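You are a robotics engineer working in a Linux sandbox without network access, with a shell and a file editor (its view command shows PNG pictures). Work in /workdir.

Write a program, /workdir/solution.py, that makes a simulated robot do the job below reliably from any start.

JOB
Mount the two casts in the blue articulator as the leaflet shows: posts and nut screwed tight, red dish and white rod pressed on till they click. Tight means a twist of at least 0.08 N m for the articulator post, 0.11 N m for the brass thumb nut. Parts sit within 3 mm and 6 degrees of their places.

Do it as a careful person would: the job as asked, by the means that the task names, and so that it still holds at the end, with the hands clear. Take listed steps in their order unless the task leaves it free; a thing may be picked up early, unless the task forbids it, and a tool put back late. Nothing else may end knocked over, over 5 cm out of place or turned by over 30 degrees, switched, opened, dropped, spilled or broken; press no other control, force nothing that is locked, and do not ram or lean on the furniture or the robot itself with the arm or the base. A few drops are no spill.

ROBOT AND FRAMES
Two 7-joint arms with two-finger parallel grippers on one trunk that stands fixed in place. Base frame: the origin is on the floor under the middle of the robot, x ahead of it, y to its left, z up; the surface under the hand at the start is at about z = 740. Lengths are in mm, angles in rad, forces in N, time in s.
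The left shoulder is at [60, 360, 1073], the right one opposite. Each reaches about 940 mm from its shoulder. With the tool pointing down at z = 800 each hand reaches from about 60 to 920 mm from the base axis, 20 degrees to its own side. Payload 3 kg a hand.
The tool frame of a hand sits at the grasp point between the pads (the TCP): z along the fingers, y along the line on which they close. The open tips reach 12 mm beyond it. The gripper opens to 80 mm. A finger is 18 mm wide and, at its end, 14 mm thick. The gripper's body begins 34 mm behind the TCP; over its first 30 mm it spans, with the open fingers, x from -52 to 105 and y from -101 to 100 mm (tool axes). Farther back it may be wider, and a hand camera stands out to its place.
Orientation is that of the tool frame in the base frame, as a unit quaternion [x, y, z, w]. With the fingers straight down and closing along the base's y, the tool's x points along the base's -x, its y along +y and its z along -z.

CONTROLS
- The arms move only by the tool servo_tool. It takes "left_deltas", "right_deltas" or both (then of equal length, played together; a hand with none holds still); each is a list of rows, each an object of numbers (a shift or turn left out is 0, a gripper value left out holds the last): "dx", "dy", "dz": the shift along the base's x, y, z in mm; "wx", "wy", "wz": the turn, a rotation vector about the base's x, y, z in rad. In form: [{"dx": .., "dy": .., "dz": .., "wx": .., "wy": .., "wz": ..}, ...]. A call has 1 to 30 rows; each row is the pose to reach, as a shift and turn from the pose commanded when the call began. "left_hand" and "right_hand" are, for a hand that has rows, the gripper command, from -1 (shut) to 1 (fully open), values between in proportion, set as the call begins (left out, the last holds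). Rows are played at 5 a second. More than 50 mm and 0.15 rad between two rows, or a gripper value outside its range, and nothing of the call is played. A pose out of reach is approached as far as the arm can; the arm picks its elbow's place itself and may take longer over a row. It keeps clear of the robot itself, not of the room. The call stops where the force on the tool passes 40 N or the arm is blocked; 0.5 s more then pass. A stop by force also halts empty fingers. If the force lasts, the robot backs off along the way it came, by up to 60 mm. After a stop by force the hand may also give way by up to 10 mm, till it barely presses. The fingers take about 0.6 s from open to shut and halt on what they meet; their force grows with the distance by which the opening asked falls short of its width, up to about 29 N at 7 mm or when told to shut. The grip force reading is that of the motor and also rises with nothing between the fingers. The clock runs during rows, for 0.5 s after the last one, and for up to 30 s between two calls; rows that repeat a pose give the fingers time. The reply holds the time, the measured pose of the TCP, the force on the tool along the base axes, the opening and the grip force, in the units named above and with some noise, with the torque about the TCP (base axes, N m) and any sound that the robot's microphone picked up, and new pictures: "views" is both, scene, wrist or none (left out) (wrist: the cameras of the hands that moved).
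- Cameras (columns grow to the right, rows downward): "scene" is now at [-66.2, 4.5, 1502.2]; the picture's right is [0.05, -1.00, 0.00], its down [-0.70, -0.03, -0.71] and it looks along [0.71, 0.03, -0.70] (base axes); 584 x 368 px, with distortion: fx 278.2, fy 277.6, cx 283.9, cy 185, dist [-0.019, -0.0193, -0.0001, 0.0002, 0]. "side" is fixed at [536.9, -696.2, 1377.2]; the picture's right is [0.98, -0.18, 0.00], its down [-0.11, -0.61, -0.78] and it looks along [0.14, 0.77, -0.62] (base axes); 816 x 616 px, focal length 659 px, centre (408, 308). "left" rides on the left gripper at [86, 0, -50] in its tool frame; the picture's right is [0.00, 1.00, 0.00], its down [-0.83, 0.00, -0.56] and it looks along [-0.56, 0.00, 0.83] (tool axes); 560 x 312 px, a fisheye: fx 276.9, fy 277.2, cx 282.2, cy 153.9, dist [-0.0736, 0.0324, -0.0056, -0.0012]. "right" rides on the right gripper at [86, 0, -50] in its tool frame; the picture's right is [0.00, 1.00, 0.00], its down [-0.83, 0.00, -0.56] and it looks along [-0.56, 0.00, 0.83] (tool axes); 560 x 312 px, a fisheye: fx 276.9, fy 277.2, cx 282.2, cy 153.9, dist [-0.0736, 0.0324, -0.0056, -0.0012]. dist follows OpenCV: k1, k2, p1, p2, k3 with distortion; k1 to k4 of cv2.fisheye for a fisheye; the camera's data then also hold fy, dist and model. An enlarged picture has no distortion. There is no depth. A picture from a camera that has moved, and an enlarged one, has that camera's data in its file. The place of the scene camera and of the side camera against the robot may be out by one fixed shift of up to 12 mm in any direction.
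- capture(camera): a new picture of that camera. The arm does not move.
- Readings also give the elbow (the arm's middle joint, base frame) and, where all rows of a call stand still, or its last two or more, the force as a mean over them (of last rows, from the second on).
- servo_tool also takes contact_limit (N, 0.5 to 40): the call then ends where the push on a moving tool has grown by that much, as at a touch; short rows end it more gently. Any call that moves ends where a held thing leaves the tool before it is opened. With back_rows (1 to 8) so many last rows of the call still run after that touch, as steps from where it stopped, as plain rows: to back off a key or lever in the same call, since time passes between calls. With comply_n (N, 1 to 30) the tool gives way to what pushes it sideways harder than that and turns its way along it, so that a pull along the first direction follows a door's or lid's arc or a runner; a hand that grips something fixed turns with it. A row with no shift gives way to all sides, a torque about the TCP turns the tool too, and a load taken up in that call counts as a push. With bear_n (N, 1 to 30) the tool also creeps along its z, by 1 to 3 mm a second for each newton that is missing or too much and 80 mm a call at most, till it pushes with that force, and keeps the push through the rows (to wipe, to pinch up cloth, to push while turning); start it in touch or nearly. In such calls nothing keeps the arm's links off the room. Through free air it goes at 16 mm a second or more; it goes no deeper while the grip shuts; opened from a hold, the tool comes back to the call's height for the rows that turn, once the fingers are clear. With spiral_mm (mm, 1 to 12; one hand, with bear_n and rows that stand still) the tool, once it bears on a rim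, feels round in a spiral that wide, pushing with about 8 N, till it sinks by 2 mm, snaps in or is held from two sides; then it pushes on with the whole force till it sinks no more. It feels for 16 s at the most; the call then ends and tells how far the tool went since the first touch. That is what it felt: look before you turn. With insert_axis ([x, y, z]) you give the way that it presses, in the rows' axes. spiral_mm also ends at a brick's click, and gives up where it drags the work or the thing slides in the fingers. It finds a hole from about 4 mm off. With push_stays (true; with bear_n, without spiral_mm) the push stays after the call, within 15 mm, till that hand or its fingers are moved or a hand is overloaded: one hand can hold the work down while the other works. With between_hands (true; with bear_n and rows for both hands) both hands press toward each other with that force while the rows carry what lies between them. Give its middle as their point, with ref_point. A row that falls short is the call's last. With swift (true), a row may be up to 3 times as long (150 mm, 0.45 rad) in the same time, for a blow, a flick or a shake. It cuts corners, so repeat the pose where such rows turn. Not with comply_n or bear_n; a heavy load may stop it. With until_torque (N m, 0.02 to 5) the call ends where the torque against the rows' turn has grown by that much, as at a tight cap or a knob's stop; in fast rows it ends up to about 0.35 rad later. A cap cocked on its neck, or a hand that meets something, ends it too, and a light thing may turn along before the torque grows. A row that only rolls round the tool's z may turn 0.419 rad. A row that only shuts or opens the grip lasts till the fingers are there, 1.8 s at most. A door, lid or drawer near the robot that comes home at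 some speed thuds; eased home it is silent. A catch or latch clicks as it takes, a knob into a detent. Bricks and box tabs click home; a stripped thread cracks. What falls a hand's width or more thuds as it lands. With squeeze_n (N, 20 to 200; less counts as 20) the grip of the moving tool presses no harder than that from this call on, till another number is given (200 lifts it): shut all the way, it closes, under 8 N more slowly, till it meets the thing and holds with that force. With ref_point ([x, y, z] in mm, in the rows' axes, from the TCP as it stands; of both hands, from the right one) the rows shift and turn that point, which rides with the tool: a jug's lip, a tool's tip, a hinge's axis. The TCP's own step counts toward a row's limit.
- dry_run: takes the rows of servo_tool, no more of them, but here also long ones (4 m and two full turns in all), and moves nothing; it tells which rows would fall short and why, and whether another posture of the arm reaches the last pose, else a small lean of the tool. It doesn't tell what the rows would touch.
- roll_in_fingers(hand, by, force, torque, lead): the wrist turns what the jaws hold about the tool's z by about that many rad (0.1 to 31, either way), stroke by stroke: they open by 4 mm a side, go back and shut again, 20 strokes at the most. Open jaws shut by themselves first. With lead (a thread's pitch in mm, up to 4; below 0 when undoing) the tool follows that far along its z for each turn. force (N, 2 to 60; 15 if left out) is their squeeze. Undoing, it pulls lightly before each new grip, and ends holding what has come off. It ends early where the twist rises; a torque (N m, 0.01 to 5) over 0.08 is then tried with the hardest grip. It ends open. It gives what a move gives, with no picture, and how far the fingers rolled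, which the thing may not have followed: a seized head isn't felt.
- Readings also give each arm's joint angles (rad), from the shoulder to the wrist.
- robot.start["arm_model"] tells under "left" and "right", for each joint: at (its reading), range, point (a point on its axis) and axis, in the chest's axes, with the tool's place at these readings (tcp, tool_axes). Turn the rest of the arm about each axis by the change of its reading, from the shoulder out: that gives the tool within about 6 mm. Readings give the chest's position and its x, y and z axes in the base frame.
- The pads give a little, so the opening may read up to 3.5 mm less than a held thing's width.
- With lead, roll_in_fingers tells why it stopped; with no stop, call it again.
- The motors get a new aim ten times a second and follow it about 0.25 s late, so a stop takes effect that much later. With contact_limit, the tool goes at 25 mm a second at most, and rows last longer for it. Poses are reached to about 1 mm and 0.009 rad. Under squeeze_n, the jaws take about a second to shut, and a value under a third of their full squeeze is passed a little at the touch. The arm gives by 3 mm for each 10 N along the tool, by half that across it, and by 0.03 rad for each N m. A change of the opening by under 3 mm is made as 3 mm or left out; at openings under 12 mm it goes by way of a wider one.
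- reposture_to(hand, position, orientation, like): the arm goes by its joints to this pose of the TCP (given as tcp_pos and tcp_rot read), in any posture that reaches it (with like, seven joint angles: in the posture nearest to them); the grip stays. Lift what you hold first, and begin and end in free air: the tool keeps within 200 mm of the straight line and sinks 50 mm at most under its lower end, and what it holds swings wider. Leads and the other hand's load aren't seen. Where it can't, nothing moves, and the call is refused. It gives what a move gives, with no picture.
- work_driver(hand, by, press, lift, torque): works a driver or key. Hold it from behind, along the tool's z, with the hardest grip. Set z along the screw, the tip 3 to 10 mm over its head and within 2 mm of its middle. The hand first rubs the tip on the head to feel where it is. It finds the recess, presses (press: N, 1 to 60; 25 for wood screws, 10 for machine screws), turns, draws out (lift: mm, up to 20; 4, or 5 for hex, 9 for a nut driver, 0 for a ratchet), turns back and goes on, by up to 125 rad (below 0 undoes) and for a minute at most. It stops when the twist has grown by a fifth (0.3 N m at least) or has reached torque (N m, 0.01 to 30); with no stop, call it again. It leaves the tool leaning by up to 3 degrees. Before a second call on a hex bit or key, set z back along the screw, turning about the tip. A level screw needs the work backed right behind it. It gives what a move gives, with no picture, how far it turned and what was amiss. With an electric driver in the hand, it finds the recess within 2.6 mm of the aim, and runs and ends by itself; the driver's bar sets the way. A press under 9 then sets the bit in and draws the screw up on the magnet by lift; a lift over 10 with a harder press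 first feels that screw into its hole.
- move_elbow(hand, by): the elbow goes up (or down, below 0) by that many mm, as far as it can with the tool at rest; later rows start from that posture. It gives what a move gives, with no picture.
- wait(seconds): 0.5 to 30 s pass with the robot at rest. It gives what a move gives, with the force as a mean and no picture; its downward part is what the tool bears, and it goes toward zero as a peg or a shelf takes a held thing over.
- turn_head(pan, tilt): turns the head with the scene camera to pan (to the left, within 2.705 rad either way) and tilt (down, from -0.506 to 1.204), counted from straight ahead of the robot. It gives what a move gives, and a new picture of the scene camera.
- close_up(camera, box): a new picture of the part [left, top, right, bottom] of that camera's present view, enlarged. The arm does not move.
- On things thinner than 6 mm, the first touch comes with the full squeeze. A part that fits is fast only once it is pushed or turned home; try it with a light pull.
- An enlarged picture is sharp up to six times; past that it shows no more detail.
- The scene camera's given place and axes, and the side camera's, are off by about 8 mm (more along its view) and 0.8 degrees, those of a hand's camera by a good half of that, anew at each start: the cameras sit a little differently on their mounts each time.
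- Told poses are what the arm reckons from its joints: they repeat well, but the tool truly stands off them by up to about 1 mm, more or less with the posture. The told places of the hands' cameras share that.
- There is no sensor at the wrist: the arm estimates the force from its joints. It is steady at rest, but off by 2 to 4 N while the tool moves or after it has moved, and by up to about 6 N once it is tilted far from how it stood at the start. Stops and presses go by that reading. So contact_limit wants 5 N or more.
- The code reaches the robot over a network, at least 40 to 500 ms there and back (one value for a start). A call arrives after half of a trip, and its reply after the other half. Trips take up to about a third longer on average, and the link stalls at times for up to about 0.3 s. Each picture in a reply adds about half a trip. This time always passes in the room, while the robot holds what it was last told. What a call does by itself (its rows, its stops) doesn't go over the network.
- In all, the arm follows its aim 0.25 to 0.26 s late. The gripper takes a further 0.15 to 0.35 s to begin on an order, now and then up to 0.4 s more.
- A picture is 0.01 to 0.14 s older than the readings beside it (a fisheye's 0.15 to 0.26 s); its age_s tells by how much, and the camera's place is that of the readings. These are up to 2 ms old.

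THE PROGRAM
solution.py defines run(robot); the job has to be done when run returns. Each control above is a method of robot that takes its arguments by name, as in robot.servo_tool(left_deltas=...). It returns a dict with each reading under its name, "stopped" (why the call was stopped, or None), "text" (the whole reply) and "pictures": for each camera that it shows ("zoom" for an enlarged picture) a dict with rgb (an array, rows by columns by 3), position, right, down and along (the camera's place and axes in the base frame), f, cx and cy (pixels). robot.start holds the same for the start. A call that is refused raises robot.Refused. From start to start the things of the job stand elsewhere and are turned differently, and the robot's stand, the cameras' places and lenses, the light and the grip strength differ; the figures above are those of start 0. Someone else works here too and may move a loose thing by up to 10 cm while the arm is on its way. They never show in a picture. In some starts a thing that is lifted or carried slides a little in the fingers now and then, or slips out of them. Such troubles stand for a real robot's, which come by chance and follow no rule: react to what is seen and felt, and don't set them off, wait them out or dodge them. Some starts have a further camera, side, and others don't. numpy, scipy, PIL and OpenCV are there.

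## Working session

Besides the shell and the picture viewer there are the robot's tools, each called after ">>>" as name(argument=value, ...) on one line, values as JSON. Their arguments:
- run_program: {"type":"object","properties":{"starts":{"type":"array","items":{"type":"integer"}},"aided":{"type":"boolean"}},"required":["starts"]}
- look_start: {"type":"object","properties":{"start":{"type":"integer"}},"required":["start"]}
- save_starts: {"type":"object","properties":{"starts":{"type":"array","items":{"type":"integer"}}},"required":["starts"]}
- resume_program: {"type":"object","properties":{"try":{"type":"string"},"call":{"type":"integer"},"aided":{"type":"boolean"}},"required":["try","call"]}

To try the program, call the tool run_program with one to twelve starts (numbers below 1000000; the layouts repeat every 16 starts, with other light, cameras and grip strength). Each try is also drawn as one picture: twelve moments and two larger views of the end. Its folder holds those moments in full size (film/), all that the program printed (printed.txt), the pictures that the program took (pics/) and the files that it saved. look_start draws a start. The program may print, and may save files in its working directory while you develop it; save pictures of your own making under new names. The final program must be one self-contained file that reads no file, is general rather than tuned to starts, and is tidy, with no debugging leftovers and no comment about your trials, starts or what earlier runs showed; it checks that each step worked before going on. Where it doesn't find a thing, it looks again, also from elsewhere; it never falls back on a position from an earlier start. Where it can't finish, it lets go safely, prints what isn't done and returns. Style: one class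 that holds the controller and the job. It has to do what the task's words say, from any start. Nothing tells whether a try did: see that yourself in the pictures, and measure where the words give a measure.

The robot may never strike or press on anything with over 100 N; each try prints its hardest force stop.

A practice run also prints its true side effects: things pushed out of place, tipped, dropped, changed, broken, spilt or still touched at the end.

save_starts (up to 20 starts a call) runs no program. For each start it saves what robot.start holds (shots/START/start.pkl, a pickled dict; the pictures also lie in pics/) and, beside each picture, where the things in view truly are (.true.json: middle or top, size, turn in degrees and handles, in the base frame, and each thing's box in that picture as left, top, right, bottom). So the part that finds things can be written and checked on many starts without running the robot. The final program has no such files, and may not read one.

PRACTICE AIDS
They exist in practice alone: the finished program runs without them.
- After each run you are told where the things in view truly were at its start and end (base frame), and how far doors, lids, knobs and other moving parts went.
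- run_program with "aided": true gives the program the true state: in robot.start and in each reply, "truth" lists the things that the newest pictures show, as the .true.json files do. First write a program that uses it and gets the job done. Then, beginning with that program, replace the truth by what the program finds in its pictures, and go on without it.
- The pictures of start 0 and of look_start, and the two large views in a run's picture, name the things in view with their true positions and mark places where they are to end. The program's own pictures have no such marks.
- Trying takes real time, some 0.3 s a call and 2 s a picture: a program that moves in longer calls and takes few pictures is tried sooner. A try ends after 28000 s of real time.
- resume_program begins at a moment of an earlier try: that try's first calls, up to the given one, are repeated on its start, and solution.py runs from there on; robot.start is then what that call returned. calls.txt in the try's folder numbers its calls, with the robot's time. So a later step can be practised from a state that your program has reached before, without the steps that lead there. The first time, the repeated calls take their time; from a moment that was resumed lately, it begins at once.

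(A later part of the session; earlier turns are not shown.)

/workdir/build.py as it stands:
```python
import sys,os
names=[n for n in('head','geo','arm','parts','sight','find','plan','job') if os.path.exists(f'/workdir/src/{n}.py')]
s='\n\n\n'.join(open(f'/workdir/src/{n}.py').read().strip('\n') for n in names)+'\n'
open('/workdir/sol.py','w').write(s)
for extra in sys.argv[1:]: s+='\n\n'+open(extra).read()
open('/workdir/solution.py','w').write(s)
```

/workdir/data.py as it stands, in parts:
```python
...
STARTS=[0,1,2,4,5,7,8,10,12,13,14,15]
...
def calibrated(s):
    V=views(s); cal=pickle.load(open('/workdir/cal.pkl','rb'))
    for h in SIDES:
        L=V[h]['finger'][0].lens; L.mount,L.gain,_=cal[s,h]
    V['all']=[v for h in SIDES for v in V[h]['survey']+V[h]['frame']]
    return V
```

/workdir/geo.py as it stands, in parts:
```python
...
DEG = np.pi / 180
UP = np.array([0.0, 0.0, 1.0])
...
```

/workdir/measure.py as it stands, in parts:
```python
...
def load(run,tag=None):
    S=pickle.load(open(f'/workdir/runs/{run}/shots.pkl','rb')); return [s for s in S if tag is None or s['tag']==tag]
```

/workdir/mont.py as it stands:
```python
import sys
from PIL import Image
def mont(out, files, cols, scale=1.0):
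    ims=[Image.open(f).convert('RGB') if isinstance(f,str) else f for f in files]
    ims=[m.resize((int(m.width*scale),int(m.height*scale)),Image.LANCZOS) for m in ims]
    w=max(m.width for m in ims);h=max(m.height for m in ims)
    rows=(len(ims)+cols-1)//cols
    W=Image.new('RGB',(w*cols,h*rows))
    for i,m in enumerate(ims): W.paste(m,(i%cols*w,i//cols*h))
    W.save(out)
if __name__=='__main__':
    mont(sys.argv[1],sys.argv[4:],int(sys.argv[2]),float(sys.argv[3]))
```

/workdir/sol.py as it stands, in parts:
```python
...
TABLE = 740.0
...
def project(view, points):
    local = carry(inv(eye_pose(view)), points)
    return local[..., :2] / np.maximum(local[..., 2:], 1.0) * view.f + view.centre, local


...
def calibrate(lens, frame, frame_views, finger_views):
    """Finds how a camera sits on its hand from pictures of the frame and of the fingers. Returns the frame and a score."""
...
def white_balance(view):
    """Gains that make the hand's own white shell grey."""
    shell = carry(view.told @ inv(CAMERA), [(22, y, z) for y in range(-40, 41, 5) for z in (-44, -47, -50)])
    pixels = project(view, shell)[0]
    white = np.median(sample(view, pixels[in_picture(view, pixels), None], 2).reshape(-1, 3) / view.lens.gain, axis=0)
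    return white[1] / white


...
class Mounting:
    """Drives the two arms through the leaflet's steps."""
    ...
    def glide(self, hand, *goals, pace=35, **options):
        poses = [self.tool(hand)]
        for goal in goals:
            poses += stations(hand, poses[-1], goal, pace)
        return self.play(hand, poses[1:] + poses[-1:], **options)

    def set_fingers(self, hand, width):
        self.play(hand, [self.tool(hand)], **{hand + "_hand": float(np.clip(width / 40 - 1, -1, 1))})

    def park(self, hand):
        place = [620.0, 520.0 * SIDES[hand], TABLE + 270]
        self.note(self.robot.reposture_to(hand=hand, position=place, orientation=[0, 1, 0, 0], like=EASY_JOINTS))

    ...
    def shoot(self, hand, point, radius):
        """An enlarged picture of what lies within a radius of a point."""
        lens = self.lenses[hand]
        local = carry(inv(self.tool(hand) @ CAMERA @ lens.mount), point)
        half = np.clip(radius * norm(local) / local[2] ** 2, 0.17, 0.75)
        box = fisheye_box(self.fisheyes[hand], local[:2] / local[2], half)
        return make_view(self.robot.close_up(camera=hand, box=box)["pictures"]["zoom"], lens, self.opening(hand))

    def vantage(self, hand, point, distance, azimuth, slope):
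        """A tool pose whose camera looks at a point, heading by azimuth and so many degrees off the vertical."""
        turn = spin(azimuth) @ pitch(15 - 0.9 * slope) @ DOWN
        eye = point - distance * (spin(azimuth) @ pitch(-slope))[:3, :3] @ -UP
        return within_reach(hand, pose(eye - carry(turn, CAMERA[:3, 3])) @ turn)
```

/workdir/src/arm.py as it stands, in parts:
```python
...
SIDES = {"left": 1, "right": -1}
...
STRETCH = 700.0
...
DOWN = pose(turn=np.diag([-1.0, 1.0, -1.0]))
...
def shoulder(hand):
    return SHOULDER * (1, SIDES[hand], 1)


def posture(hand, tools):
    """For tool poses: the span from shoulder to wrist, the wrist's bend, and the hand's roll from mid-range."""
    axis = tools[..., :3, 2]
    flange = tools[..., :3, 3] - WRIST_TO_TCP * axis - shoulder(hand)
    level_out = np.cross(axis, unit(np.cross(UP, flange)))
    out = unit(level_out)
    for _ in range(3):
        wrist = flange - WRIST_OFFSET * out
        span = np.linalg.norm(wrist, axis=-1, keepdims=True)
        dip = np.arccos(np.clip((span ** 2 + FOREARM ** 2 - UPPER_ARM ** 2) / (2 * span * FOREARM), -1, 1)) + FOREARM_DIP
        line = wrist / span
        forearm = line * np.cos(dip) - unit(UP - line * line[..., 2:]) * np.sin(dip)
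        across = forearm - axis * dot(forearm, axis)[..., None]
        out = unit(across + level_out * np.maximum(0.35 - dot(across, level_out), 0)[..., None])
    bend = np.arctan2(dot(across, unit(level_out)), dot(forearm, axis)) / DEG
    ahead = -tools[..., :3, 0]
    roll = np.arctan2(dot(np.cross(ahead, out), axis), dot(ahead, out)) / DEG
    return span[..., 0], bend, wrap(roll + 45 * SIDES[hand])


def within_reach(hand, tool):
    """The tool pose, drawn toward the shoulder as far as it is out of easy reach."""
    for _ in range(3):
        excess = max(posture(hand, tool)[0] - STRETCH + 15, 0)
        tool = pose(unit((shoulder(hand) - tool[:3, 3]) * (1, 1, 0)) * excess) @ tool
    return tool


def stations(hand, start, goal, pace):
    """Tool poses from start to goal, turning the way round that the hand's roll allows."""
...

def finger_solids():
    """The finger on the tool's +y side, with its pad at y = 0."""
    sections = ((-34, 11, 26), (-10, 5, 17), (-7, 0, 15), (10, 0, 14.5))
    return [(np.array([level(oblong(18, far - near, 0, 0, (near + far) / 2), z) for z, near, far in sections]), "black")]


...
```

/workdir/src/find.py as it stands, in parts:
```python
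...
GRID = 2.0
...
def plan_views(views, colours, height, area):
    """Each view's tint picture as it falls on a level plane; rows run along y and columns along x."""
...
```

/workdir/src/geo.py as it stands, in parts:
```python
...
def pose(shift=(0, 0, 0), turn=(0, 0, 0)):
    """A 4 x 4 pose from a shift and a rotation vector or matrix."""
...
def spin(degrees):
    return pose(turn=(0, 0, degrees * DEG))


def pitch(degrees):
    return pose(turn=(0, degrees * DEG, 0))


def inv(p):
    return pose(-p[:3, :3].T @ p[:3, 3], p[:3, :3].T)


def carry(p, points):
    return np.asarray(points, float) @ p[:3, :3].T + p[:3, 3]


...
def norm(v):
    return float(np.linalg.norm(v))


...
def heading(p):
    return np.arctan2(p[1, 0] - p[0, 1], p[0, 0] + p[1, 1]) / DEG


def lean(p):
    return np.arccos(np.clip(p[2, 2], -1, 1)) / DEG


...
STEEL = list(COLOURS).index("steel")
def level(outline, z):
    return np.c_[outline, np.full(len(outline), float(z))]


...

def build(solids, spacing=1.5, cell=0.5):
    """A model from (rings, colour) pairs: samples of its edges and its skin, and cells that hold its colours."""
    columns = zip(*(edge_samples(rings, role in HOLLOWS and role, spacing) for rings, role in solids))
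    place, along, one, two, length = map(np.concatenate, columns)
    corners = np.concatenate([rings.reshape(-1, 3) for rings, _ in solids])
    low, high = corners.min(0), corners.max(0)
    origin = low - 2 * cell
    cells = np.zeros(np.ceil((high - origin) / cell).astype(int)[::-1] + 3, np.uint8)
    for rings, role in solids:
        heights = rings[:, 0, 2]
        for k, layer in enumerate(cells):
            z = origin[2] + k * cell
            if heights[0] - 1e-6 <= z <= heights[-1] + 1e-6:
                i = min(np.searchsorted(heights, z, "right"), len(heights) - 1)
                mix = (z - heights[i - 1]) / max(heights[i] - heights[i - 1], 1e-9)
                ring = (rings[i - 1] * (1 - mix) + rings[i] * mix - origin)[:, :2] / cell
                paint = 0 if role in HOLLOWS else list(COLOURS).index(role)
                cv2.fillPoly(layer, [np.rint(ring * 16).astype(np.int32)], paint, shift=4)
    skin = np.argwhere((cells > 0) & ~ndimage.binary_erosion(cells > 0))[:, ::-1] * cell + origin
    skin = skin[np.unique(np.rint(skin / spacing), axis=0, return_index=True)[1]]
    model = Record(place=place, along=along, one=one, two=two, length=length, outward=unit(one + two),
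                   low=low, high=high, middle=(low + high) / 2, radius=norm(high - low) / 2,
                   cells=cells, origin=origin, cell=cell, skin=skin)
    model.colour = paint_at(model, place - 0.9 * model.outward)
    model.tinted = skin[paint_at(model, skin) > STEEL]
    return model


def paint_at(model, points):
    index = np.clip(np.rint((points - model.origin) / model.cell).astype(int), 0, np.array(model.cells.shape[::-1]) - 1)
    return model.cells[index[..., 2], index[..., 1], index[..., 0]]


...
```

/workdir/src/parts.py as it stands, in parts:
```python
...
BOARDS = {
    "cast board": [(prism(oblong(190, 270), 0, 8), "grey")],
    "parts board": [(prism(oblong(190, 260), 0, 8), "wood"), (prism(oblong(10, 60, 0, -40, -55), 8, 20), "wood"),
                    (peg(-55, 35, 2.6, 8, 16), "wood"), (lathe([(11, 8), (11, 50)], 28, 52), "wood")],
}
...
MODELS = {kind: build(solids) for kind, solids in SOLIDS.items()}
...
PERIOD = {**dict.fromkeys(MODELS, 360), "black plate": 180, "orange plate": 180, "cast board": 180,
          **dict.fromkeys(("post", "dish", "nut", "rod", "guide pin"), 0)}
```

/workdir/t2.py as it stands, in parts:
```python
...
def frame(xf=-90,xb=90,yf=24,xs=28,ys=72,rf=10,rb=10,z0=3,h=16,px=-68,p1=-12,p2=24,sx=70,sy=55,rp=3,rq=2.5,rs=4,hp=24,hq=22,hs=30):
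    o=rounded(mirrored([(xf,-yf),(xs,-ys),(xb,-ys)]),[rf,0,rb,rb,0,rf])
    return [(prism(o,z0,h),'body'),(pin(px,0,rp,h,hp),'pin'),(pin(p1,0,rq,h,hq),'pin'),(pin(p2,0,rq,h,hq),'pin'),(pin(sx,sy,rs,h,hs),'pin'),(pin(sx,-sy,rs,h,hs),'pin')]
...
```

```bash
cd /workdir && python - <<'E'
s=open('src/geo.py').read()
s=s.replace('''    model.tinted = skin[paint_at(model, skin) > STEEL]
''','''    model.tinted = skin[paint_at(model, skin) > STEEL]
    model.coarse = thinned(skin, 3)
''').replace("    skin = skin[np.unique(np.rint(skin / spacing), axis=0, return_index=True)[1]]\n","    skin = thinned(skin, spacing)\n")
s=s.replace('''def build(solids''','''def thinned(points, spacing):
    return points[np.unique(np.rint(points / spacing), axis=0, return_index=True)[1]]


def build(solids''')
open('src/geo.py','w').write(s)

s=open('src/arm.py').read()
s=s.replace('''"""For tool poses: the span from shoulder to wrist, the wrist's bend, and the hand's roll from mid-range."""''','''"""For tool poses: the wrist's place from the shoulder, its bend, and the hand's roll from mid-range."""''')
s=s.replace("return span[..., 0], bend,","return wrist, bend,")
s=s.replace("excess = max(posture(hand, tool)[0] - STRETCH + 15, 0)","excess = max(norm(posture(hand, tool)[0]) - STRETCH + 15, 0)")
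s=s.replace('''def within_reach''','''def strain(hand, tools):
    """The cost of the arm's posture at tool poses; infinite where it has none."""
    wrist, bend, roll = posture(hand, tools)
    span = np.linalg.norm(wrist, axis=-1)
    cost = (np.maximum(span - 650, 0) / 25) ** 2 + (np.maximum(480 - span, 0) / 40) ** 2
    cost = cost + (np.maximum(np.abs(roll) - 100, 0) / 40) ** 2 + (np.maximum(np.abs(bend - 65) - 60, 0) / 15) ** 2
    return np.where((span < STRETCH + 5) & (span > 380) & (np.abs(roll) < 152) & (np.abs(bend - 65) < 85), cost, np.inf)


def within_reach''')
s=s.replace('''def finger_solids''','''def hand_boxes(opening):
    """Boxes (low corner, high corner) that hold the hand and all it passes through as it moves along its z."""
    half = opening / 2
    finger = np.array([[(-9, half, -34), (9, half + wide, tip)] for wide, tip in ((15, 12), (21, -8), (26, -21))])
    body = [[(-24, -103, -250), (24, 103, -32)], [(-35, -103, -250), (35, 103, -46)], [(-54, -19, -250), (0, 19, -45)],
            [(74, -16, -250), (112, 16, -46)], [(0, -14, -250), (80, 14, -64)], [(-70, -70, -250), (70, 70, -105)]]
    return np.r_[finger, np.sort(finger * (1, -1, 1), axis=1), body]


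def finger_solids''')
open('src/arm.py','w').write(s)

s=open('src/parts.py').read()
s+='''
# Where a part may be pinched: the point between the pads, the bearings of the grip, its width and its cost.
AROUND = range(0, 360, 30)
GRIPS = {
    "frame": [((-68, 0, 23), (90, 270), 6, 0)],
    "post": [((0, 0, 74), AROUND, 21, 0), ((0, 0, 58), AROUND, 21.6, 1)],
    "black plate": [((0, 0, 5), (0, 90, 180, 270), 52, 0)],
    "dish": [((0, 0, 7), AROUND, 32, 0)],
    "lower cast": [((-2.5, 0, 22), (90, 270), 57, 0), ((6.7, 0, 22), (0, 180), 67, 4)],
    "bite record": [((-22.9, 0, 5.5), (90, 270), 21.5, 0), ((-12.3, 19.1, 5.5), (37, 217), 18, 3),
                    ((-12.3, -19.1, 5.5), (143, 323), 18, 3)],
    "upper cast": [((0, 0, 35), (0, 180), 52.4, 0), ((0, 0, 35), (90, 270), 48.4, 0.3)],
    "orange plate": [((0, 0, 10.3), (0, 90, 180, 270), 52, 0)],
    "bow": [((28, 0, 18), (0, 180), 38.5, 0), ((12, 0, 18), (0, 180), 37, 2)],
    "nut": [((0, 0, 8.6), AROUND, 27.2, 0)],
    "rod": [((0, 0, 30), AROUND, 14, 0), ((0, 0, 35), AROUND, 14, 0.3), ((0, 0, 22), AROUND, 14, 0.3)],
    "guide pin": [((0, 0, 131), AROUND, 16, 0)],
}


def step(name, kind, base, place, depth, twist=0.0, click=False):
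    """A part's place in the axes of its base, how deep it engages there, and how it is made fast."""
    return Record(name=name, kind=kind, base=base, place=pose(place), depth=depth, twist=twist, click=click)


STEPS = [
    step("left post", "post", "frame", (70, 55, 18), 12.5, twist=0.13),
    step("right post", "post", "frame", (70, -55, 18), 12.5, twist=0.13),
    step("black plate", "black plate", "frame", (6, 0, 18), 7.5),
    step("red dish", "dish", "frame", (-68, 0, 18), 8, click=True),
    step("lower cast", "lower cast", "black plate", (0, 0, 8), 5),
    step("bite record", "bite record", "lower cast", (0, 0, 39), 4),
    step("upper cast", "upper cast", "bite record", (0, 0, 6.5), 4),
    step("orange plate", "orange plate", "upper cast", (0, 0, 38), 5.5),
    step("bow", "bow", "orange plate", (0, 0, 1), 22),
    step("nut", "nut", "bow", (0, 0, 22), 11, twist=0.17),
    step("white rod", "rod", "bow", (48, 0, 22), 10, click=True),
    step("guide pin", "guide pin", "bow", (-74, 0, -82.5), 116.5),
]
'''
open('src/parts.py','w').write(s)
E
cat > src/plan.py <<'E'
# ---------------------------------------------------------------- planning

CORNERS = np.array([(i, j, k) for i in (0, 1) for j in (0, 1) for k in (0, 1)])


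def surroundings(things, clutter):
    """What a hand has to keep clear of: points on the things, and the boards that raise the ground."""
    clouds, boards = [clutter], []
    for thing in things:
        model = MODELS[thing.kind]
        points = model.coarse
        if thing.kind in BOARDS:
            boards.append((inv(thing.pose), model.high[:2]))
            points = points[(points[:, 2] > 9) | (np.abs(points[:, :2]) > model.high[:2] - 2).any(1)]
        clouds.append(carry(thing.pose, points))
    return Record(points=np.concatenate(clouds), boards=boards)


def ground(world, points):
    height = np.full(np.shape(points)[:-1], TABLE)
    for into, half in world.boards:
        height = np.where((np.abs(carry(into, points)[..., :2]) < half).all(-1), TABLE + 8, height)
    return height


def nearby(world, point, radius):
    return Record(points=world.points[np.linalg.norm((world.points - point)[:, :2], axis=1) < radius], boards=world.boards)


def box_gaps(world, where, boxes, most=25.0):
    """How far each box at a pose is from the things, and how far from the ground."""
    corners = carry(where, boxes[:, CORNERS, np.arange(3)])
    over = (corners[..., 2] - ground(world, corners)).min(1)
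    points = carry(inv(where), world.points[world.points[:, 2] > corners[..., 2].min() - most])
    points = points[((points > boxes.min((0, 1)) - most) & (points < boxes.max((0, 1)) + most)).all(1)]
    outside = np.maximum(np.maximum(boxes[:, :1] - points, points - boxes[:, 1:]), 0)
    return np.sqrt(np.einsum("bpi,bpi->bp", outside, outside).min(1, initial=most ** 2)), over


def wrist_gap(world, hand, tool):
    wrist = shoulder(hand) + posture(hand, tool)[0]
    if wrist[2] > TABLE + 260:
        return 100.0
    return np.linalg.norm(world.points - wrist, axis=1).min(initial=wrist[2] - TABLE) - 75


def clearance(world, hand, tool, opening, load=None):
    """The smallest gap round a hand and the part that it holds."""
    gaps = [*box_gaps(world, tool, hand_boxes(opening)), [wrist_gap(world, hand, tool)]]
    if load:
        model = MODELS[load.kind]
        gaps += box_gaps(world, tool @ load.held, np.array([(model.low, model.high)]))
    return np.concatenate(gaps).min()


def hazard(world, hand, tool, opening):
    """The cost of how near a hand comes to things; infinite where it would touch."""
    gaps, over = box_gaps(world, tool, hand_boxes(opening), 12.0)
    if gaps.min() < 0.9 or over.min() < 1.2 or wrist_gap(world, hand, tool) < 5:
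        return np.inf
    return (3 / gaps - 3 / 12).sum() + 1 / over.min()


def settled(kind, where, world):
    """A measured pose, set level on the ground where it nearly is; a round part is turned to have its y level."""
    floor = float(ground(world, where[:3, 3]))
    if lean(where) < 4 and abs(where[2, 3] - floor) < 3 and kind != "guide pin":
        return pose((*where[:2, 3], floor)) @ spin(heading(where) if PERIOD[kind] else 0)
    if PERIOD[kind] == 0 and lean(where) > 4:
        return where @ spin(np.arctan2(where[2, 1], where[2, 0]) / DEG)
    return where


def grasps(kind, where):
    """The ways to pinch a part that lies at a pose: the tool in the part's axes, the width and a cost."""
    found = []
    for point, bearings, width, cost in GRIPS[kind]:
        for bearing in bearings:
            for slope in (0, 10, -10, 22, -22, 35, -35, 48, -48, 60, -60, 72, -72):
                turn = spin(bearing) @ pitch(slope) @ DOWN
                up = where[2, :3] @ turn[:3, :3] * (1, 0, 1)
                for lift in (0, 4, 7, 9) if up[2] < -0.3 else ():
                    if abs(up[0]) * lift < 6.6:
                        held = pose(point) @ turn @ pose(up * lift)
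                        found.append(Record(tool=held, width=width, cost=cost + 0.15 * lift))
    return found


def tilts(tools):
    return np.arccos(np.clip(-tools[..., 2, 2], -1, 1)) / DEG


def plan_carry(part, goals, before, after, hands, avoid=()):
    """The best hand, grasp and goal by which to carry a part from one world to another, or None."""
    options = grasps(part.kind, part.pose)
    if not options:
        return None
    tools = np.array([option.tool for option in options])
    picks, puts = part.pose @ tools, np.array(goals)[:, None] @ tools
    cost = np.array([option.cost for option in options]) + (tilts(picks) / 30) ** 2 + tilts(puts) / 10
    cost += np.where(tilts(puts) > 75, np.inf, 0) + 2 * np.abs(picks[:, 2, 1])
    turn = np.einsum("gnij,nij->gn", puts[..., :3, :3], picks[:, :3, :3])
    cost = np.array([cost + (3 - turn) / 8 + strain(hand, picks) + strain(hand, puts) for hand in hands])
    for tool in avoid:
        cost += 6 * (np.einsum("nij,ij->n", picks[:, :3, :3], tool[:3, :3]) > 2.8)
    before, after = nearby(before, part.pose[:3, 3], 330), nearby(after, goals[0][:3, 3], 330)
    best, at_pick, at_put = None, {}, {}
    for flat in np.argsort(cost, axis=None):
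        h, g, n = np.unravel_index(flat, cost.shape)
        if np.isinf(cost[h, g, n]) or len(at_pick) + len(at_put) > 2500 or best and cost[h, g, n] + best.floor > best.cost:
            break
        width = options[n].width
        if (h, n) not in at_pick:
            at_pick[h, n] = min((hazard(before, hands[h], picks[n], w) + extra, w)
                                for w, extra in ((min(width + 16, 80), 0), (width + 9, 1)))
        if np.isfinite(at_pick[h, n][0]):
            spot = (h, *puts[g, n].round(2).flat)
            if spot not in at_put:
                at_put[spot] = hazard(after, hands[h], puts[g, n], width + 9)
            risk = at_pick[h, n][0] + at_put[spot]
            if np.isfinite(risk) and (not best or cost[h, g, n] + risk < best.cost):
                best = Record(hand=hands[h], grasp=options[n].tool, width=width, opening=at_pick[h, n][1], goal=goals[g],
                              cost=cost[h, g, n] + risk, floor=0.4 * risk)
    return best


def alike(kind, goal):
    """The poses in which a part is in a goal just as well."""
    return [goal @ spin(turn) for turn in range(0, 360, PERIOD[kind] or 30)]


def seats(frame):
    """Where every part belongs on a frame at this pose."""
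    places = {"frame": frame}
    for one in STEPS:
        places[one.name] = places[one.base] @ one.place
    return places


def upright_tool(hand, point, roll=0.0):
    """The tool straight down at a point, rolled so far from the middle of its range."""
    tool = pose(point) @ DOWN
    return pose(point) @ spin(roll - posture(hand, tool)[2]) @ DOWN


SCREW_GRIP = {"post": (75.0, 21.0), "nut": (15.0, 27.2)}


def plan_screwing(kind, seat, world):
    """The cost of turning a part full circle on its seat from straight above, and the better hand for it."""
    height, width = SCREW_GRIP[kind]
    point = seat[:3, 3] + height * UP
    world = nearby(world, point, 160)
    gap = min(box_gaps(world, pose(point) @ spin(turn) @ DOWN, hand_boxes(width + 10)[6:])[0].min() for turn in range(0, 360, 10))
    return min((float(strain(hand, upright_tool(hand, point))) + 12 / (gap + 0.5), hand) for hand in SIDES)


def plan_pull(frame, world, free):
    """How far to draw the frame toward its front so that the hands can screw the parts on."""
    costs = {}
    for distance in range(0, 140, 10):
        moved = frame @ pose((-distance, 0, 0))
        outline = carry(moved, MODELS["frame"].coarse)
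        if distance and not free(outline[outline[:, 2] < TABLE + 8]).all():
            break
        places = seats(moved)
        turning = [plan_screwing(one.kind, places[one.name], world)[0] for one in STEPS if one.twist]
        costs[distance] = np.minimum(turning, 1000).sum() + distance / 40 + 2 * (distance > 0)
    return min(costs, key=costs.get)


def route(world, hand, start, goal, opening, load=None):
    """Waypoints from start to goal that keep a hand and its load clear: straight, or up and over."""
    def gap(a, b):
        local = nearby(world, (a[:3, 3] + b[:3, 3]) / 2, norm(a[:3, 3] - b[:3, 3]) / 2 + 300)
        return min(clearance(local, hand, tool, opening, load) for tool in stations(hand, a, b, 20))

    if gap(start, goal) > 18:
        return [goal]
    for height in np.arange(max(start[2, 3], goal[2, 3]), TABLE + 400, 20):
        high = [pose((0, 0, height - tool[2, 3])) @ tool for tool in (start, goal)]
        high = [tool if np.isfinite(strain(hand, tool)) else within_reach(hand, tool) for tool in high]
        if gap(*high) > 18:
            break
    return high + [goal]
E
cat >> src/find.py <<'E'


def bare_table(views, area):
    """Masks of an area: where some view shows bare wood, and where any view looked."""
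    tint, cover = np.moveaxis(plan_views(views, ("wood",), TABLE, area).max(0), -1, 0)
    return cv2.medianBlur((tint > 0.4).astype(np.uint8), 5) > 0, cover > 0.9


def footprints(things, area, shape, margin):
    mask = np.zeros(shape, np.uint8)
    for thing in things:
        cells = (carry(thing.pose, MODELS[thing.kind].coarse)[:, :2] - area[0]) / GRID
        cv2.fillConvexPoly(mask, cv2.convexHull(np.rint(cells).astype(np.int32)), 1)
    return cv2.distanceTransform(1 - mask, cv2.DIST_L2, 3) * GRID <= margin


def clutter_points(mask, area):
    """Points that stand for things of unknown shape, wherever a mask of an area shows any of some size."""
    mask = cv2.morphologyEx(mask.astype(np.uint8), cv2.MORPH_OPEN, np.ones((9, 9), np.uint8))
    places = np.argwhere(mask[::5, ::5])[:, ::-1] * 5 * GRID + area[0]
    return np.concatenate([level(places, TABLE + z) for z in (25, 75)])
E
python build.py && python t16.py > /dev/null && cat > t17.py <<'E'
from data import *
found=pickle.load(open('found.pkl','rb')); ims=[]; W={}
for s in STARTS:
    V=calibrated(s); things=[Record(kind=k,pose=p) for k,p in found[s]]; F=things[0].pose[:3,3]; area=np.array([F[:2]-(300,600),F[:2]+(260,600)])
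    views=V['all']; wood,seen=bare_table(views,area); known=footprints(things,area,wood.shape,12)
    cl=clutter_points(seen&~wood&~known,area); W[s]=(things,cl,area,wood,seen)
    im=np.dstack([wood*200,known*120+seen*60,(seen&~wood&~known)*255]).astype(np.uint8); ims.append(Image.fromarray(im))
pickle.dump(W,open('worlds.pkl','wb')); mont('pics/a.png',ims,6,.75)
E
python t17.py
```

```text
(no output)
```

View /workdir/pics/a.png

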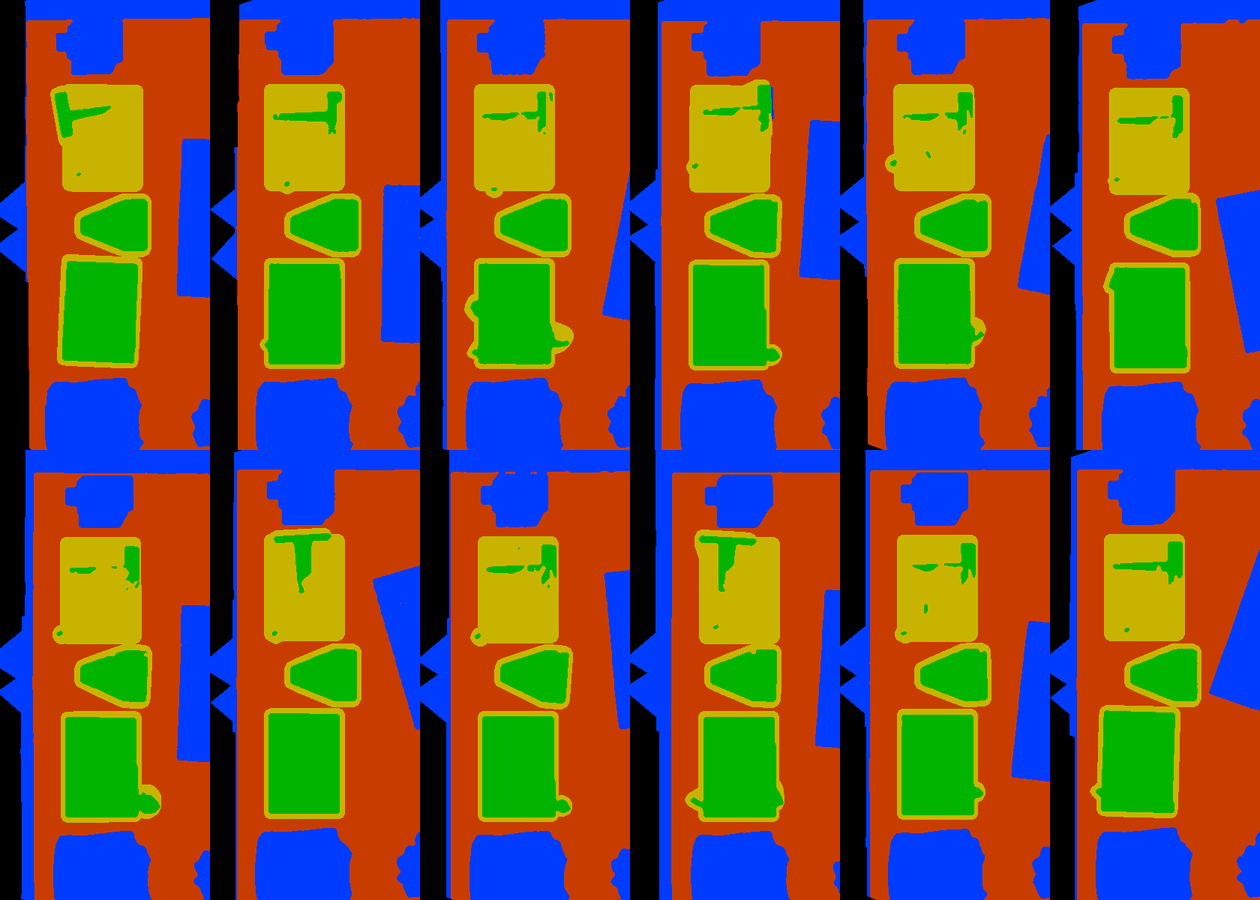

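```bash
cd /workdir && cat > t18.py <<'E'
from data import *
W=pickle.load(open('worlds.pkl','rb'))
for s in map(int,sys.argv[1:] or STARTS):
    things,cl,area,wood,seen=W[s]; t0=time.time(); frame=things[0]
    w=surroundings(things,cl)
    for t in things:
        if t.kind not in BOARDS: t.pose=settled(t.kind,t.pose,w)
    others=things[1:]; room=(ndimage.binary_erosion(wood|footprints([frame],area,wood.shape,15),iterations=6))&~footprints(others,area,wood.shape,6)
    free=lambda p: room[tuple(np.rint((p[:,:2]-area[0])/GRID).astype(int).T[::-1])]
    wo=surroundings(others,cl); d=plan_pull(frame.pose,wo,free); goal=frame.pose@pose((-d,0,0))
    line=f'{s} F{frame.pose[:2,3].round()} pull {d}'
    if d:
        p=plan_carry(frame,[goal],surroundings(things,cl),wo,list(SIDES)); line+=' NONE' if not p else f' {p.hand[0]}{p.cost:.0f}/{tilts(frame.pose@p.grasp):.0f}'
    frame.pose=goal; S=seats(goal); loose=[t for t in others]
    for st in STEPS:
        best=None
        for t in [t for t in loose if t.kind==st.kind]:
            p=plan_carry(t,alike(t.kind,S[st.name]),surroundings(things,cl),surroundings([x for x in things if x is not t],cl),list(SIDES))
            if p and (not best or p.cost<best[0].cost): best=(p,t)
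        if best:
            p,t=best; line+=f' | {st.kind[:3]} {p.hand[0]}{p.cost:.0f} {tilts(t.pose@p.grasp):.0f}/{tilts(p.goal@p.grasp):.0f}'
        else: t=[t for t in loose if t.kind==st.kind][0]; line+=f' | {st.kind[:3]} NONE'
        loose=[x for x in loose if x is not t]
        if st.twist: c,h=plan_screwing(st.kind,S[st.name],surroundings([x for x in things if x is not t],cl)); line+=f' s{h[0]}{c:.1f}'
        t.pose=S[st.name]
    print(line,'%.0fs'%(time.time()-t0),flush=True)
E
python t18.py
```

```text
0 F[751.  30.] pull 100 NONE | pos r4 10/10 sl0.5 | pos r3 0/0 sr2.8 | bla l4 0/0 | dis l3 0/0 | low l1 0/0 | bit l4 0/0 | upp l2 0/0 | ora l2 6/0 | bow r4 0/0 | nut NONE sl0.5 | rod l12 42/48 | gui r1 1/0 6s
1 F[800. 130.] pull 120 NONE | pos l4 10/10 sl0.5 | pos l7 35/35 sl2.9 | bla l4 0/0 | dis l4 0/0 | low l1 0/0 | bit NONE | upp l3 0/0 | ora l2 0/0 | bow NONE | nut NONE sl0.5 | rod r10 29/60 | gui r3 8/10 7s
2 F[750. -19.] pull 80 NONE | pos r3 10/10 sl0.9 | pos r2 0/0 sr2.8 | bla l4 0/0 | dis l3 0/0 | low l1 0/0 | bit NONE | upp l5 6/10 | ora l2 0/0 | bow NONE | nut NONE sl0.5 | rod r1 0/0 | gui r1 1/0 8s
4 F[737. -73.] pull 110 NONE | pos r1 0/0 sr0.5 | pos r2 0/0 sr3.1 | bla l5 0/0 | dis NONE | low l1 0/0 | bit NONE | upp l3 0/0 | ora l2 0/0 | bow NONE | nut r2 0/0 sl0.5 | rod r11 29/60 | gui r1 1/0 3s
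5 F[751. -20.] pull 80 NONE | pos r3 10/10 sl0.9 | pos r2 0/0 sr2.8 | bla l4 0/0 | dis l3 0/0 | low l1 0/0 | bit NONE | upp l4 9/10 | ora l2 0/0 | bow NONE | nut l3 18/0 sl0.5 | rod NONE | gui r1 1/0 5s
7 F[786. -32.] pull 110 NONE | pos r3 10/10 sl1.7 | pos r5 0/0 sr8.6 | bla l6 0/0 | dis l6 10/10 | low l1 0/0 | bit NONE | upp l2 0/0 | ora l3 0/0 | bow NONE | nut r4 10/10 sl0.5 | rod r11 32/60 | gui r1 0/0 4s
8 F[732.  70.] pull 40 l4/0 | pos l3 10/10 sl0.5 | pos l6 35/35 sl6.8 | bla l4 0/0 | dis l3 0/0 | low l1 0/0 | bit NONE | upp l11 3/48 | ora l2 0/0 | bow NONE | nut l7 19/22 sl0.5 | rod l12 29/60 | gui r1 0/0 5s
10 F[750.  80.] pull 100 NONE | pos l3 10/10 sl0.5 | pos r4 0/0 sl2.8 | bla l5 0/0 | dis l3 0/0 | low l1 0/0 | bit NONE | upp l3 0/0 | ora l2 0/0 | bow r5 5/0 | nut r6 10/10 sl0.5 | rod l10 42/48 | gui r1 1/0 5s
12 F[740.  21.] pull 50 NONE | pos l4 10/10 sl0.8 | pos r4 10/10 sr5.3 | bla l4 0/0 | dis NONE | low l1 0/0 | bit NONE | upp l2 0/0 | ora l2 0/0 | bow NONE | nut NONE sl0.5 | rod r2 10/10 | gui r1 0/0 5s
13 F[711.  22.] pull 80 NONE | pos r3 10/10 sl0.5 | pos r2 0/0 sr2.9 | bla l4 0/0 | dis l3 0/0 | low l1 0/0 | bit NONE | upp l2 0/0 | ora l2 0/0 | bow r3 0/0 | nut r4 10/10 sl0.5 | rod NONE | gui r1 2/0 5s
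14 F[742.  27.] pull 110 NONE | pos r3 10/10 sl0.5 | pos r2 0/0 sr2.9 | bla l4 0/0 | dis l12 7/22 | low l1 0/0 | bit NONE | upp l3 0/0 | ora l2 0/0 | bow NONE | nut r3 6/0 sl0.5 | rod NONE | gui r1 1/0 5s
15 F[750.  81.] pull 100 NONE | pos l3 10/10 sl0.5 | pos r4 0/0 sl2.8 | bla l4 0/0 | dis l3 0/0 | low l1 0/0 | bit NONE | upp l2 0/0 | ora l2 0/0 | bow NONE | nut l8 32/35 sl0.5 | rod NONE | gui r1 1/0 7s
```

```bash
cd /workdir && cat > t19.py <<'E'
from data import *
np.set_printoptions(linewidth=200,suppress=True)
W=pickle.load(open('worlds.pkl','rb'))
s=int(sys.argv[1]); things,cl,area,wood,seen=W[s]; frame=things[0]; w=surroundings(things,cl)
for t in things:
    if t.kind not in BOARDS: t.pose=settled(t.kind,t.pose,w)
def show(t,goal):
    b=surroundings(things,cl); a=surroundings([x for x in things if x is not t],cl); print(t.kind,t.pose[:3,3].round(1),round(lean(t.pose)))
    n=0
    for o in grasps(t.kind,t.pose):
        if tilts(o.tool)<1 and o.cost%1>.0 and n<4 and o.tool[2,3]-GRIPS[t.kind][0][0][2]>6:
            n+=1
            g,ov=box_gaps(b,t.pose@o.tool,hand_boxes(o.width+9)); g2,ov2=box_gaps(a,goal@o.tool,hand_boxes(o.width+9))
            print(' ',o.tool[:3,3].round(1),round(heading(o.tool@DOWN)),g.round().astype(int),ov.min().round(1),g2.round().astype(int),[(strain(h,t.pose@o.tool).round(1),strain(h,goal@o.tool).round(1)) for h in SIDES])
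goal=frame.pose@pose((-100,0,0)); show(frame,goal); frame.pose=goal; S=seats(goal); done=[]
for st in STEPS:
    t=[t for t in things if t.kind==st.kind and not any(t is d for d in done)][0]; done.append(t)
    if st.kind in sys.argv[2:]: show(t,S[st.name])
    t.pose=S[st.name]
E
python t19.py 1 "bite record" bow nut | sed 's/np.float64//g'
```

```text
frame [799.8 130.4 740. ] 0
  [-68.   0.  30.] 90 [ 0 13 25  0 14 25 25 25 25 12 25 25] 18.0 [25 25 25 25 25 25  0  1 25 25 25 25] [((inf), (inf)), ((inf), (0.8))]
  [-68.   0.  32.] 90 [ 2 15 25  2 15 25 25 25 25 12 25 25] 20.0 [25 25 25 25 25 25  0  3 25 25 25 25] [((inf), (inf)), ((inf), (0.8))]
  [-68.   0.  30.] -90 [ 0 14 25  0 13 25 25 25 25 25 25 25] 18.0 [25 25 25 25 25 25  0  1 25 25 25 25] [((0.0), (0.0)), ((inf), (inf))]
  [-68.   0.  32.] -90 [ 2 15 25  2 15 25 25 25 25 25 25 25] 20.0 [25 25 25 25 25 25  0  3 25 25 25 25] [((0.0), (0.0)), ((inf), (inf))]
bite record [677.5 439.1 748. ] 0
  [-22.9   0.   12.5] 90 [ 5 13 25  3 12 24  0  0 25 25 25 25] 0.5 [10 21 25  7 20 25 23 14 25 25 25 25] [((0.0), (inf)), ((inf), (inf))]
  [-22.9   0.   14.5] 90 [ 5 15 25  3 14 25  0  0 25 25 25 25] 2.5 [11 23 25  8 22 25 23 15 25 25 25 25] [((0.0), (inf)), ((inf), (inf))]
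  [-22.9   0.   12.5] -90 [ 3 12 24  5 13 25  0  0 25 16 25 25] 0.5 [ 7 20 25 10 21 25 23 14 25 25 25 25] [((inf), (0.0)), ((inf), (inf))]
  [-22.9   0.   14.5] -90 [ 3 14 25  5 15 25  0  0 25 18 25 25] 2.5 [ 8 22 25 11 23 25 23 15 25 25 25 25] [((inf), (0.0)), ((inf), (inf))]
bow [ 756.  -159.5  748. ] 0
  [28.  0. 25.] 0 [ 4 13 25  4 13 25  0  0 25 25 25 25] 13.0 [ 2 21 25  2 21 25 24 25 25 25 25 25] [((inf), (0.0)), ((0.6), (inf))]
  [28.  0. 27.] 0 [ 4 14 25  4 15 25  0  0 25 25 25 25] 15.0 [ 3 23 25  4 23 25 25 25 25 25 25 25] [((inf), (0.0)), ((0.6), (inf))]
  [28.  0. 25.] 180 [ 4 13 25  4 13 25  0  0 25 25 25 25] 13.0 [ 2 21 25  2 21 25 24 25 25 25 25 25] [((inf), (0.2)), ((0.9), (inf))]
  [28.  0. 27.] 180 [ 4 15 25  4 14 25  0  0 25 25 25 25] 15.0 [ 4 23 25  3 23 25 25 25 25 25 25 25] [((inf), (0.2)), ((0.8), (inf))]
nut [704.6  20.4 748.8] 6
  [ 0.8  0.  15.6] 0 [ 5 12 24  4 11 24  0  0 25  0  0  0] 3.4 [ 5 21 25  4 21 25 25 25 25 25 25 25] [((0.0), (0.0)), ((inf), (inf))]
  [ 1.   0.  17.5] 0 [ 5 14 25  4 13 25  0  0 25  0  0  0] 5.4 [ 7 22 25  6 22 25 25 25 25 25 25 25] [((0.0), (0.0)), ((inf), (inf))]
  [ 0.6  0.3 15.6] 30 [ 5 12 24  4 12 24 13  2 25  0  0  0] 1.7 [ 4 21 25  4 21 25 25 25 25 25 25 25] [((0.0), (0.0)), ((inf), (inf))]
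  [ 0.8  0.4 17.5] 30 [ 5 14 25  4 13 25 13  2 25  0  0  0] 3.7 [ 6 22 25  6 22 25 25 25 25 25 25 25] [((0.0), (0.0)), ((inf), (inf))]
```

```bash
cd /workdir && cat > exp.py <<'E'
import pickle
def run(robot):
    m=Mounting(robot)
    for h in SIDES: m.park(h)
    V=dict(finger=[],frame=[],hand=[]); h='left'
    F=np.array([t for t in robot.start['truth'] if 'frame' in t['name']][0]['centre'])
    for w in(30,80):
        m.set_fingers(h,w); V['finger'].append(m.shoot(h,m.tool(h)[:3,3],w/2+18))
    for az,sl in((25,35),(-35,50),(-70,20),(-130,25)):
        m.glide(h,m.vantage(h,F,300,az,sl)); V['frame'].append(m.shoot(h,F,135))
    L=m.lenses[h]; L.gain=white_balance(V['finger'][1]); calibrate(L,pose((F[0],F[1],740)),V['frame'],V['finger'])
    m.glide(h,pose((620,420,1100))@DOWN)
    P=np.array([640,-130,960.]); m.glide('right',pose(P)@DOWN); m.set_fingers('right',40)
    for sl,z,yaws in((88,70,(0,45,90,135,180,-90)),(45,70,(0,90,180)),(112,70,(0,90))):
        m.glide(h,m.vantage(h,P+(0,0,z),430 if sl<100 else 380,-90,sl))
        for y in yaws:
            m.glide('right',pose(P)@spin(y)@DOWN); V['hand'].append((m.shoot(h,P+(0,0,z+20),170),m.tool('right')))
    pickle.dump(V,open('views.pkl','wb'))
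E
python build.py exp.py
```

```text
(no output)
```

>>> run_program(starts=[9], aided=true)

```text
start 9: the program ran to its end; ended at 99 s after 46 calls; force stops 0; side effects: none; picture: runs/012_start9/film.png
truly, at the start (base frame, mm): blue articulator frame middle [750.0, 30.0, 755.0], turned -90.0 degrees; black mounting plate middle [609.0, 171.0, 754.0], turned -16.0 degrees; yellow lower cast middle [652.0, 260.0, 769.0], turned -90.0 degrees; purple bite record middle [649.0, 353.0, 753.0], turned -90.0 degrees; green upper cast middle [761.0, 339.0, 769.0], turned -22.0 degrees; orange mounting plate middle [750.0, 257.0, 765.0], turned -90.0 degrees; blue articulator bow middle [700.0, -260.0, 765.0], turned -90.0 degrees; guide pin middle [728.0, -153.0, 819.0], turned -90.0 degrees; articulator post middle [700.0, -105.0, 800.0], turned -90.0 degrees; articulator post middle [762.0, -105.0, 800.0], turned -90.0 degrees; red guide dish middle [750.0, 173.0, 754.0], turned -90.0 degrees; brass thumb nut middle [619.0, -81.0, 755.0], turned 58.0 degrees; white rest rod middle [642.0, -150.0, 755.0], turned -80.0 degrees; grey cast board middle [700.0, 265.0, 744.0], turned -90.0 degrees; address label middle [659.0, -430.0, 815.0], turned -90.0 degrees; wooden parts board middle [700.0, -205.0, 765.0], turned -90.0 degrees
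truly, at the end (base frame, mm): blue articulator frame middle [750.0, 30.0, 755.0], turned -90.0 degrees; black mounting plate middle [609.0, 171.0, 754.0], turned -16.0 degrees; yellow lower cast middle [652.0, 260.0, 769.0], turned -90.0 degrees; purple bite record middle [649.0, 353.0, 753.0], turned -90.0 degrees; green upper cast middle [761.0, 339.0, 769.0], turned -22.0 degrees; orange mounting plate middle [750.0, 257.0, 765.0], turned -90.0 degrees; blue articulator bow middle [700.0, -260.0, 765.0], turned -90.0 degrees; guide pin middle [728.0, -153.0, 819.0], turned -90.0 degrees; articulator post middle [700.0, -105.0, 800.0], turned -90.0 degrees; articulator post middle [762.0, -105.0, 800.0], turned -90.0 degrees; red guide dish middle [750.0, 173.0, 754.0], turned -90.0 degrees; brass thumb nut middle [619.0, -81.0, 755.0], turned 58.0 degrees; white rest rod middle [642.0, -150.0, 755.0], turned -80.0 degrees; wooden parts board middle [700.0, -205.0, 765.0], turned -90.0 degrees; grey cast board middle [700.0, 265.0, 744.0], turned -90.0 degrees; address label middle [659.0, -430.0, 815.0], turned -90.0 degrees
```

```bash
cd /workdir && cat > t20.py <<'E'
from data import *
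V=pickle.load(open('runs/012_start9/views.pkl','rb')); ims=[]
for i in map(int,sys.argv[1:]):
    v,T=V['hand'][i]; im=cv2.resize(v.rgb,None,fx=1.2,fy=1.2)
    for b in hand_boxes(40):
        c=b[CORNERS,np.arange(3)]; u=project(v,carry(T,c))[0]*1.2
        for a in range(8):
            for k in(1,2,4):
                if a&k==0: cv2.line(im,tuple(u[a].astype(int)),tuple(u[a|k].astype(int)),(255,0,255),1,cv2.LINE_AA)
    ims.append(Image.fromarray(im))
mont('pics/a.png',ims,2,1)
E
python t20.py 0 2 4 7
```

```text
(no output)
```

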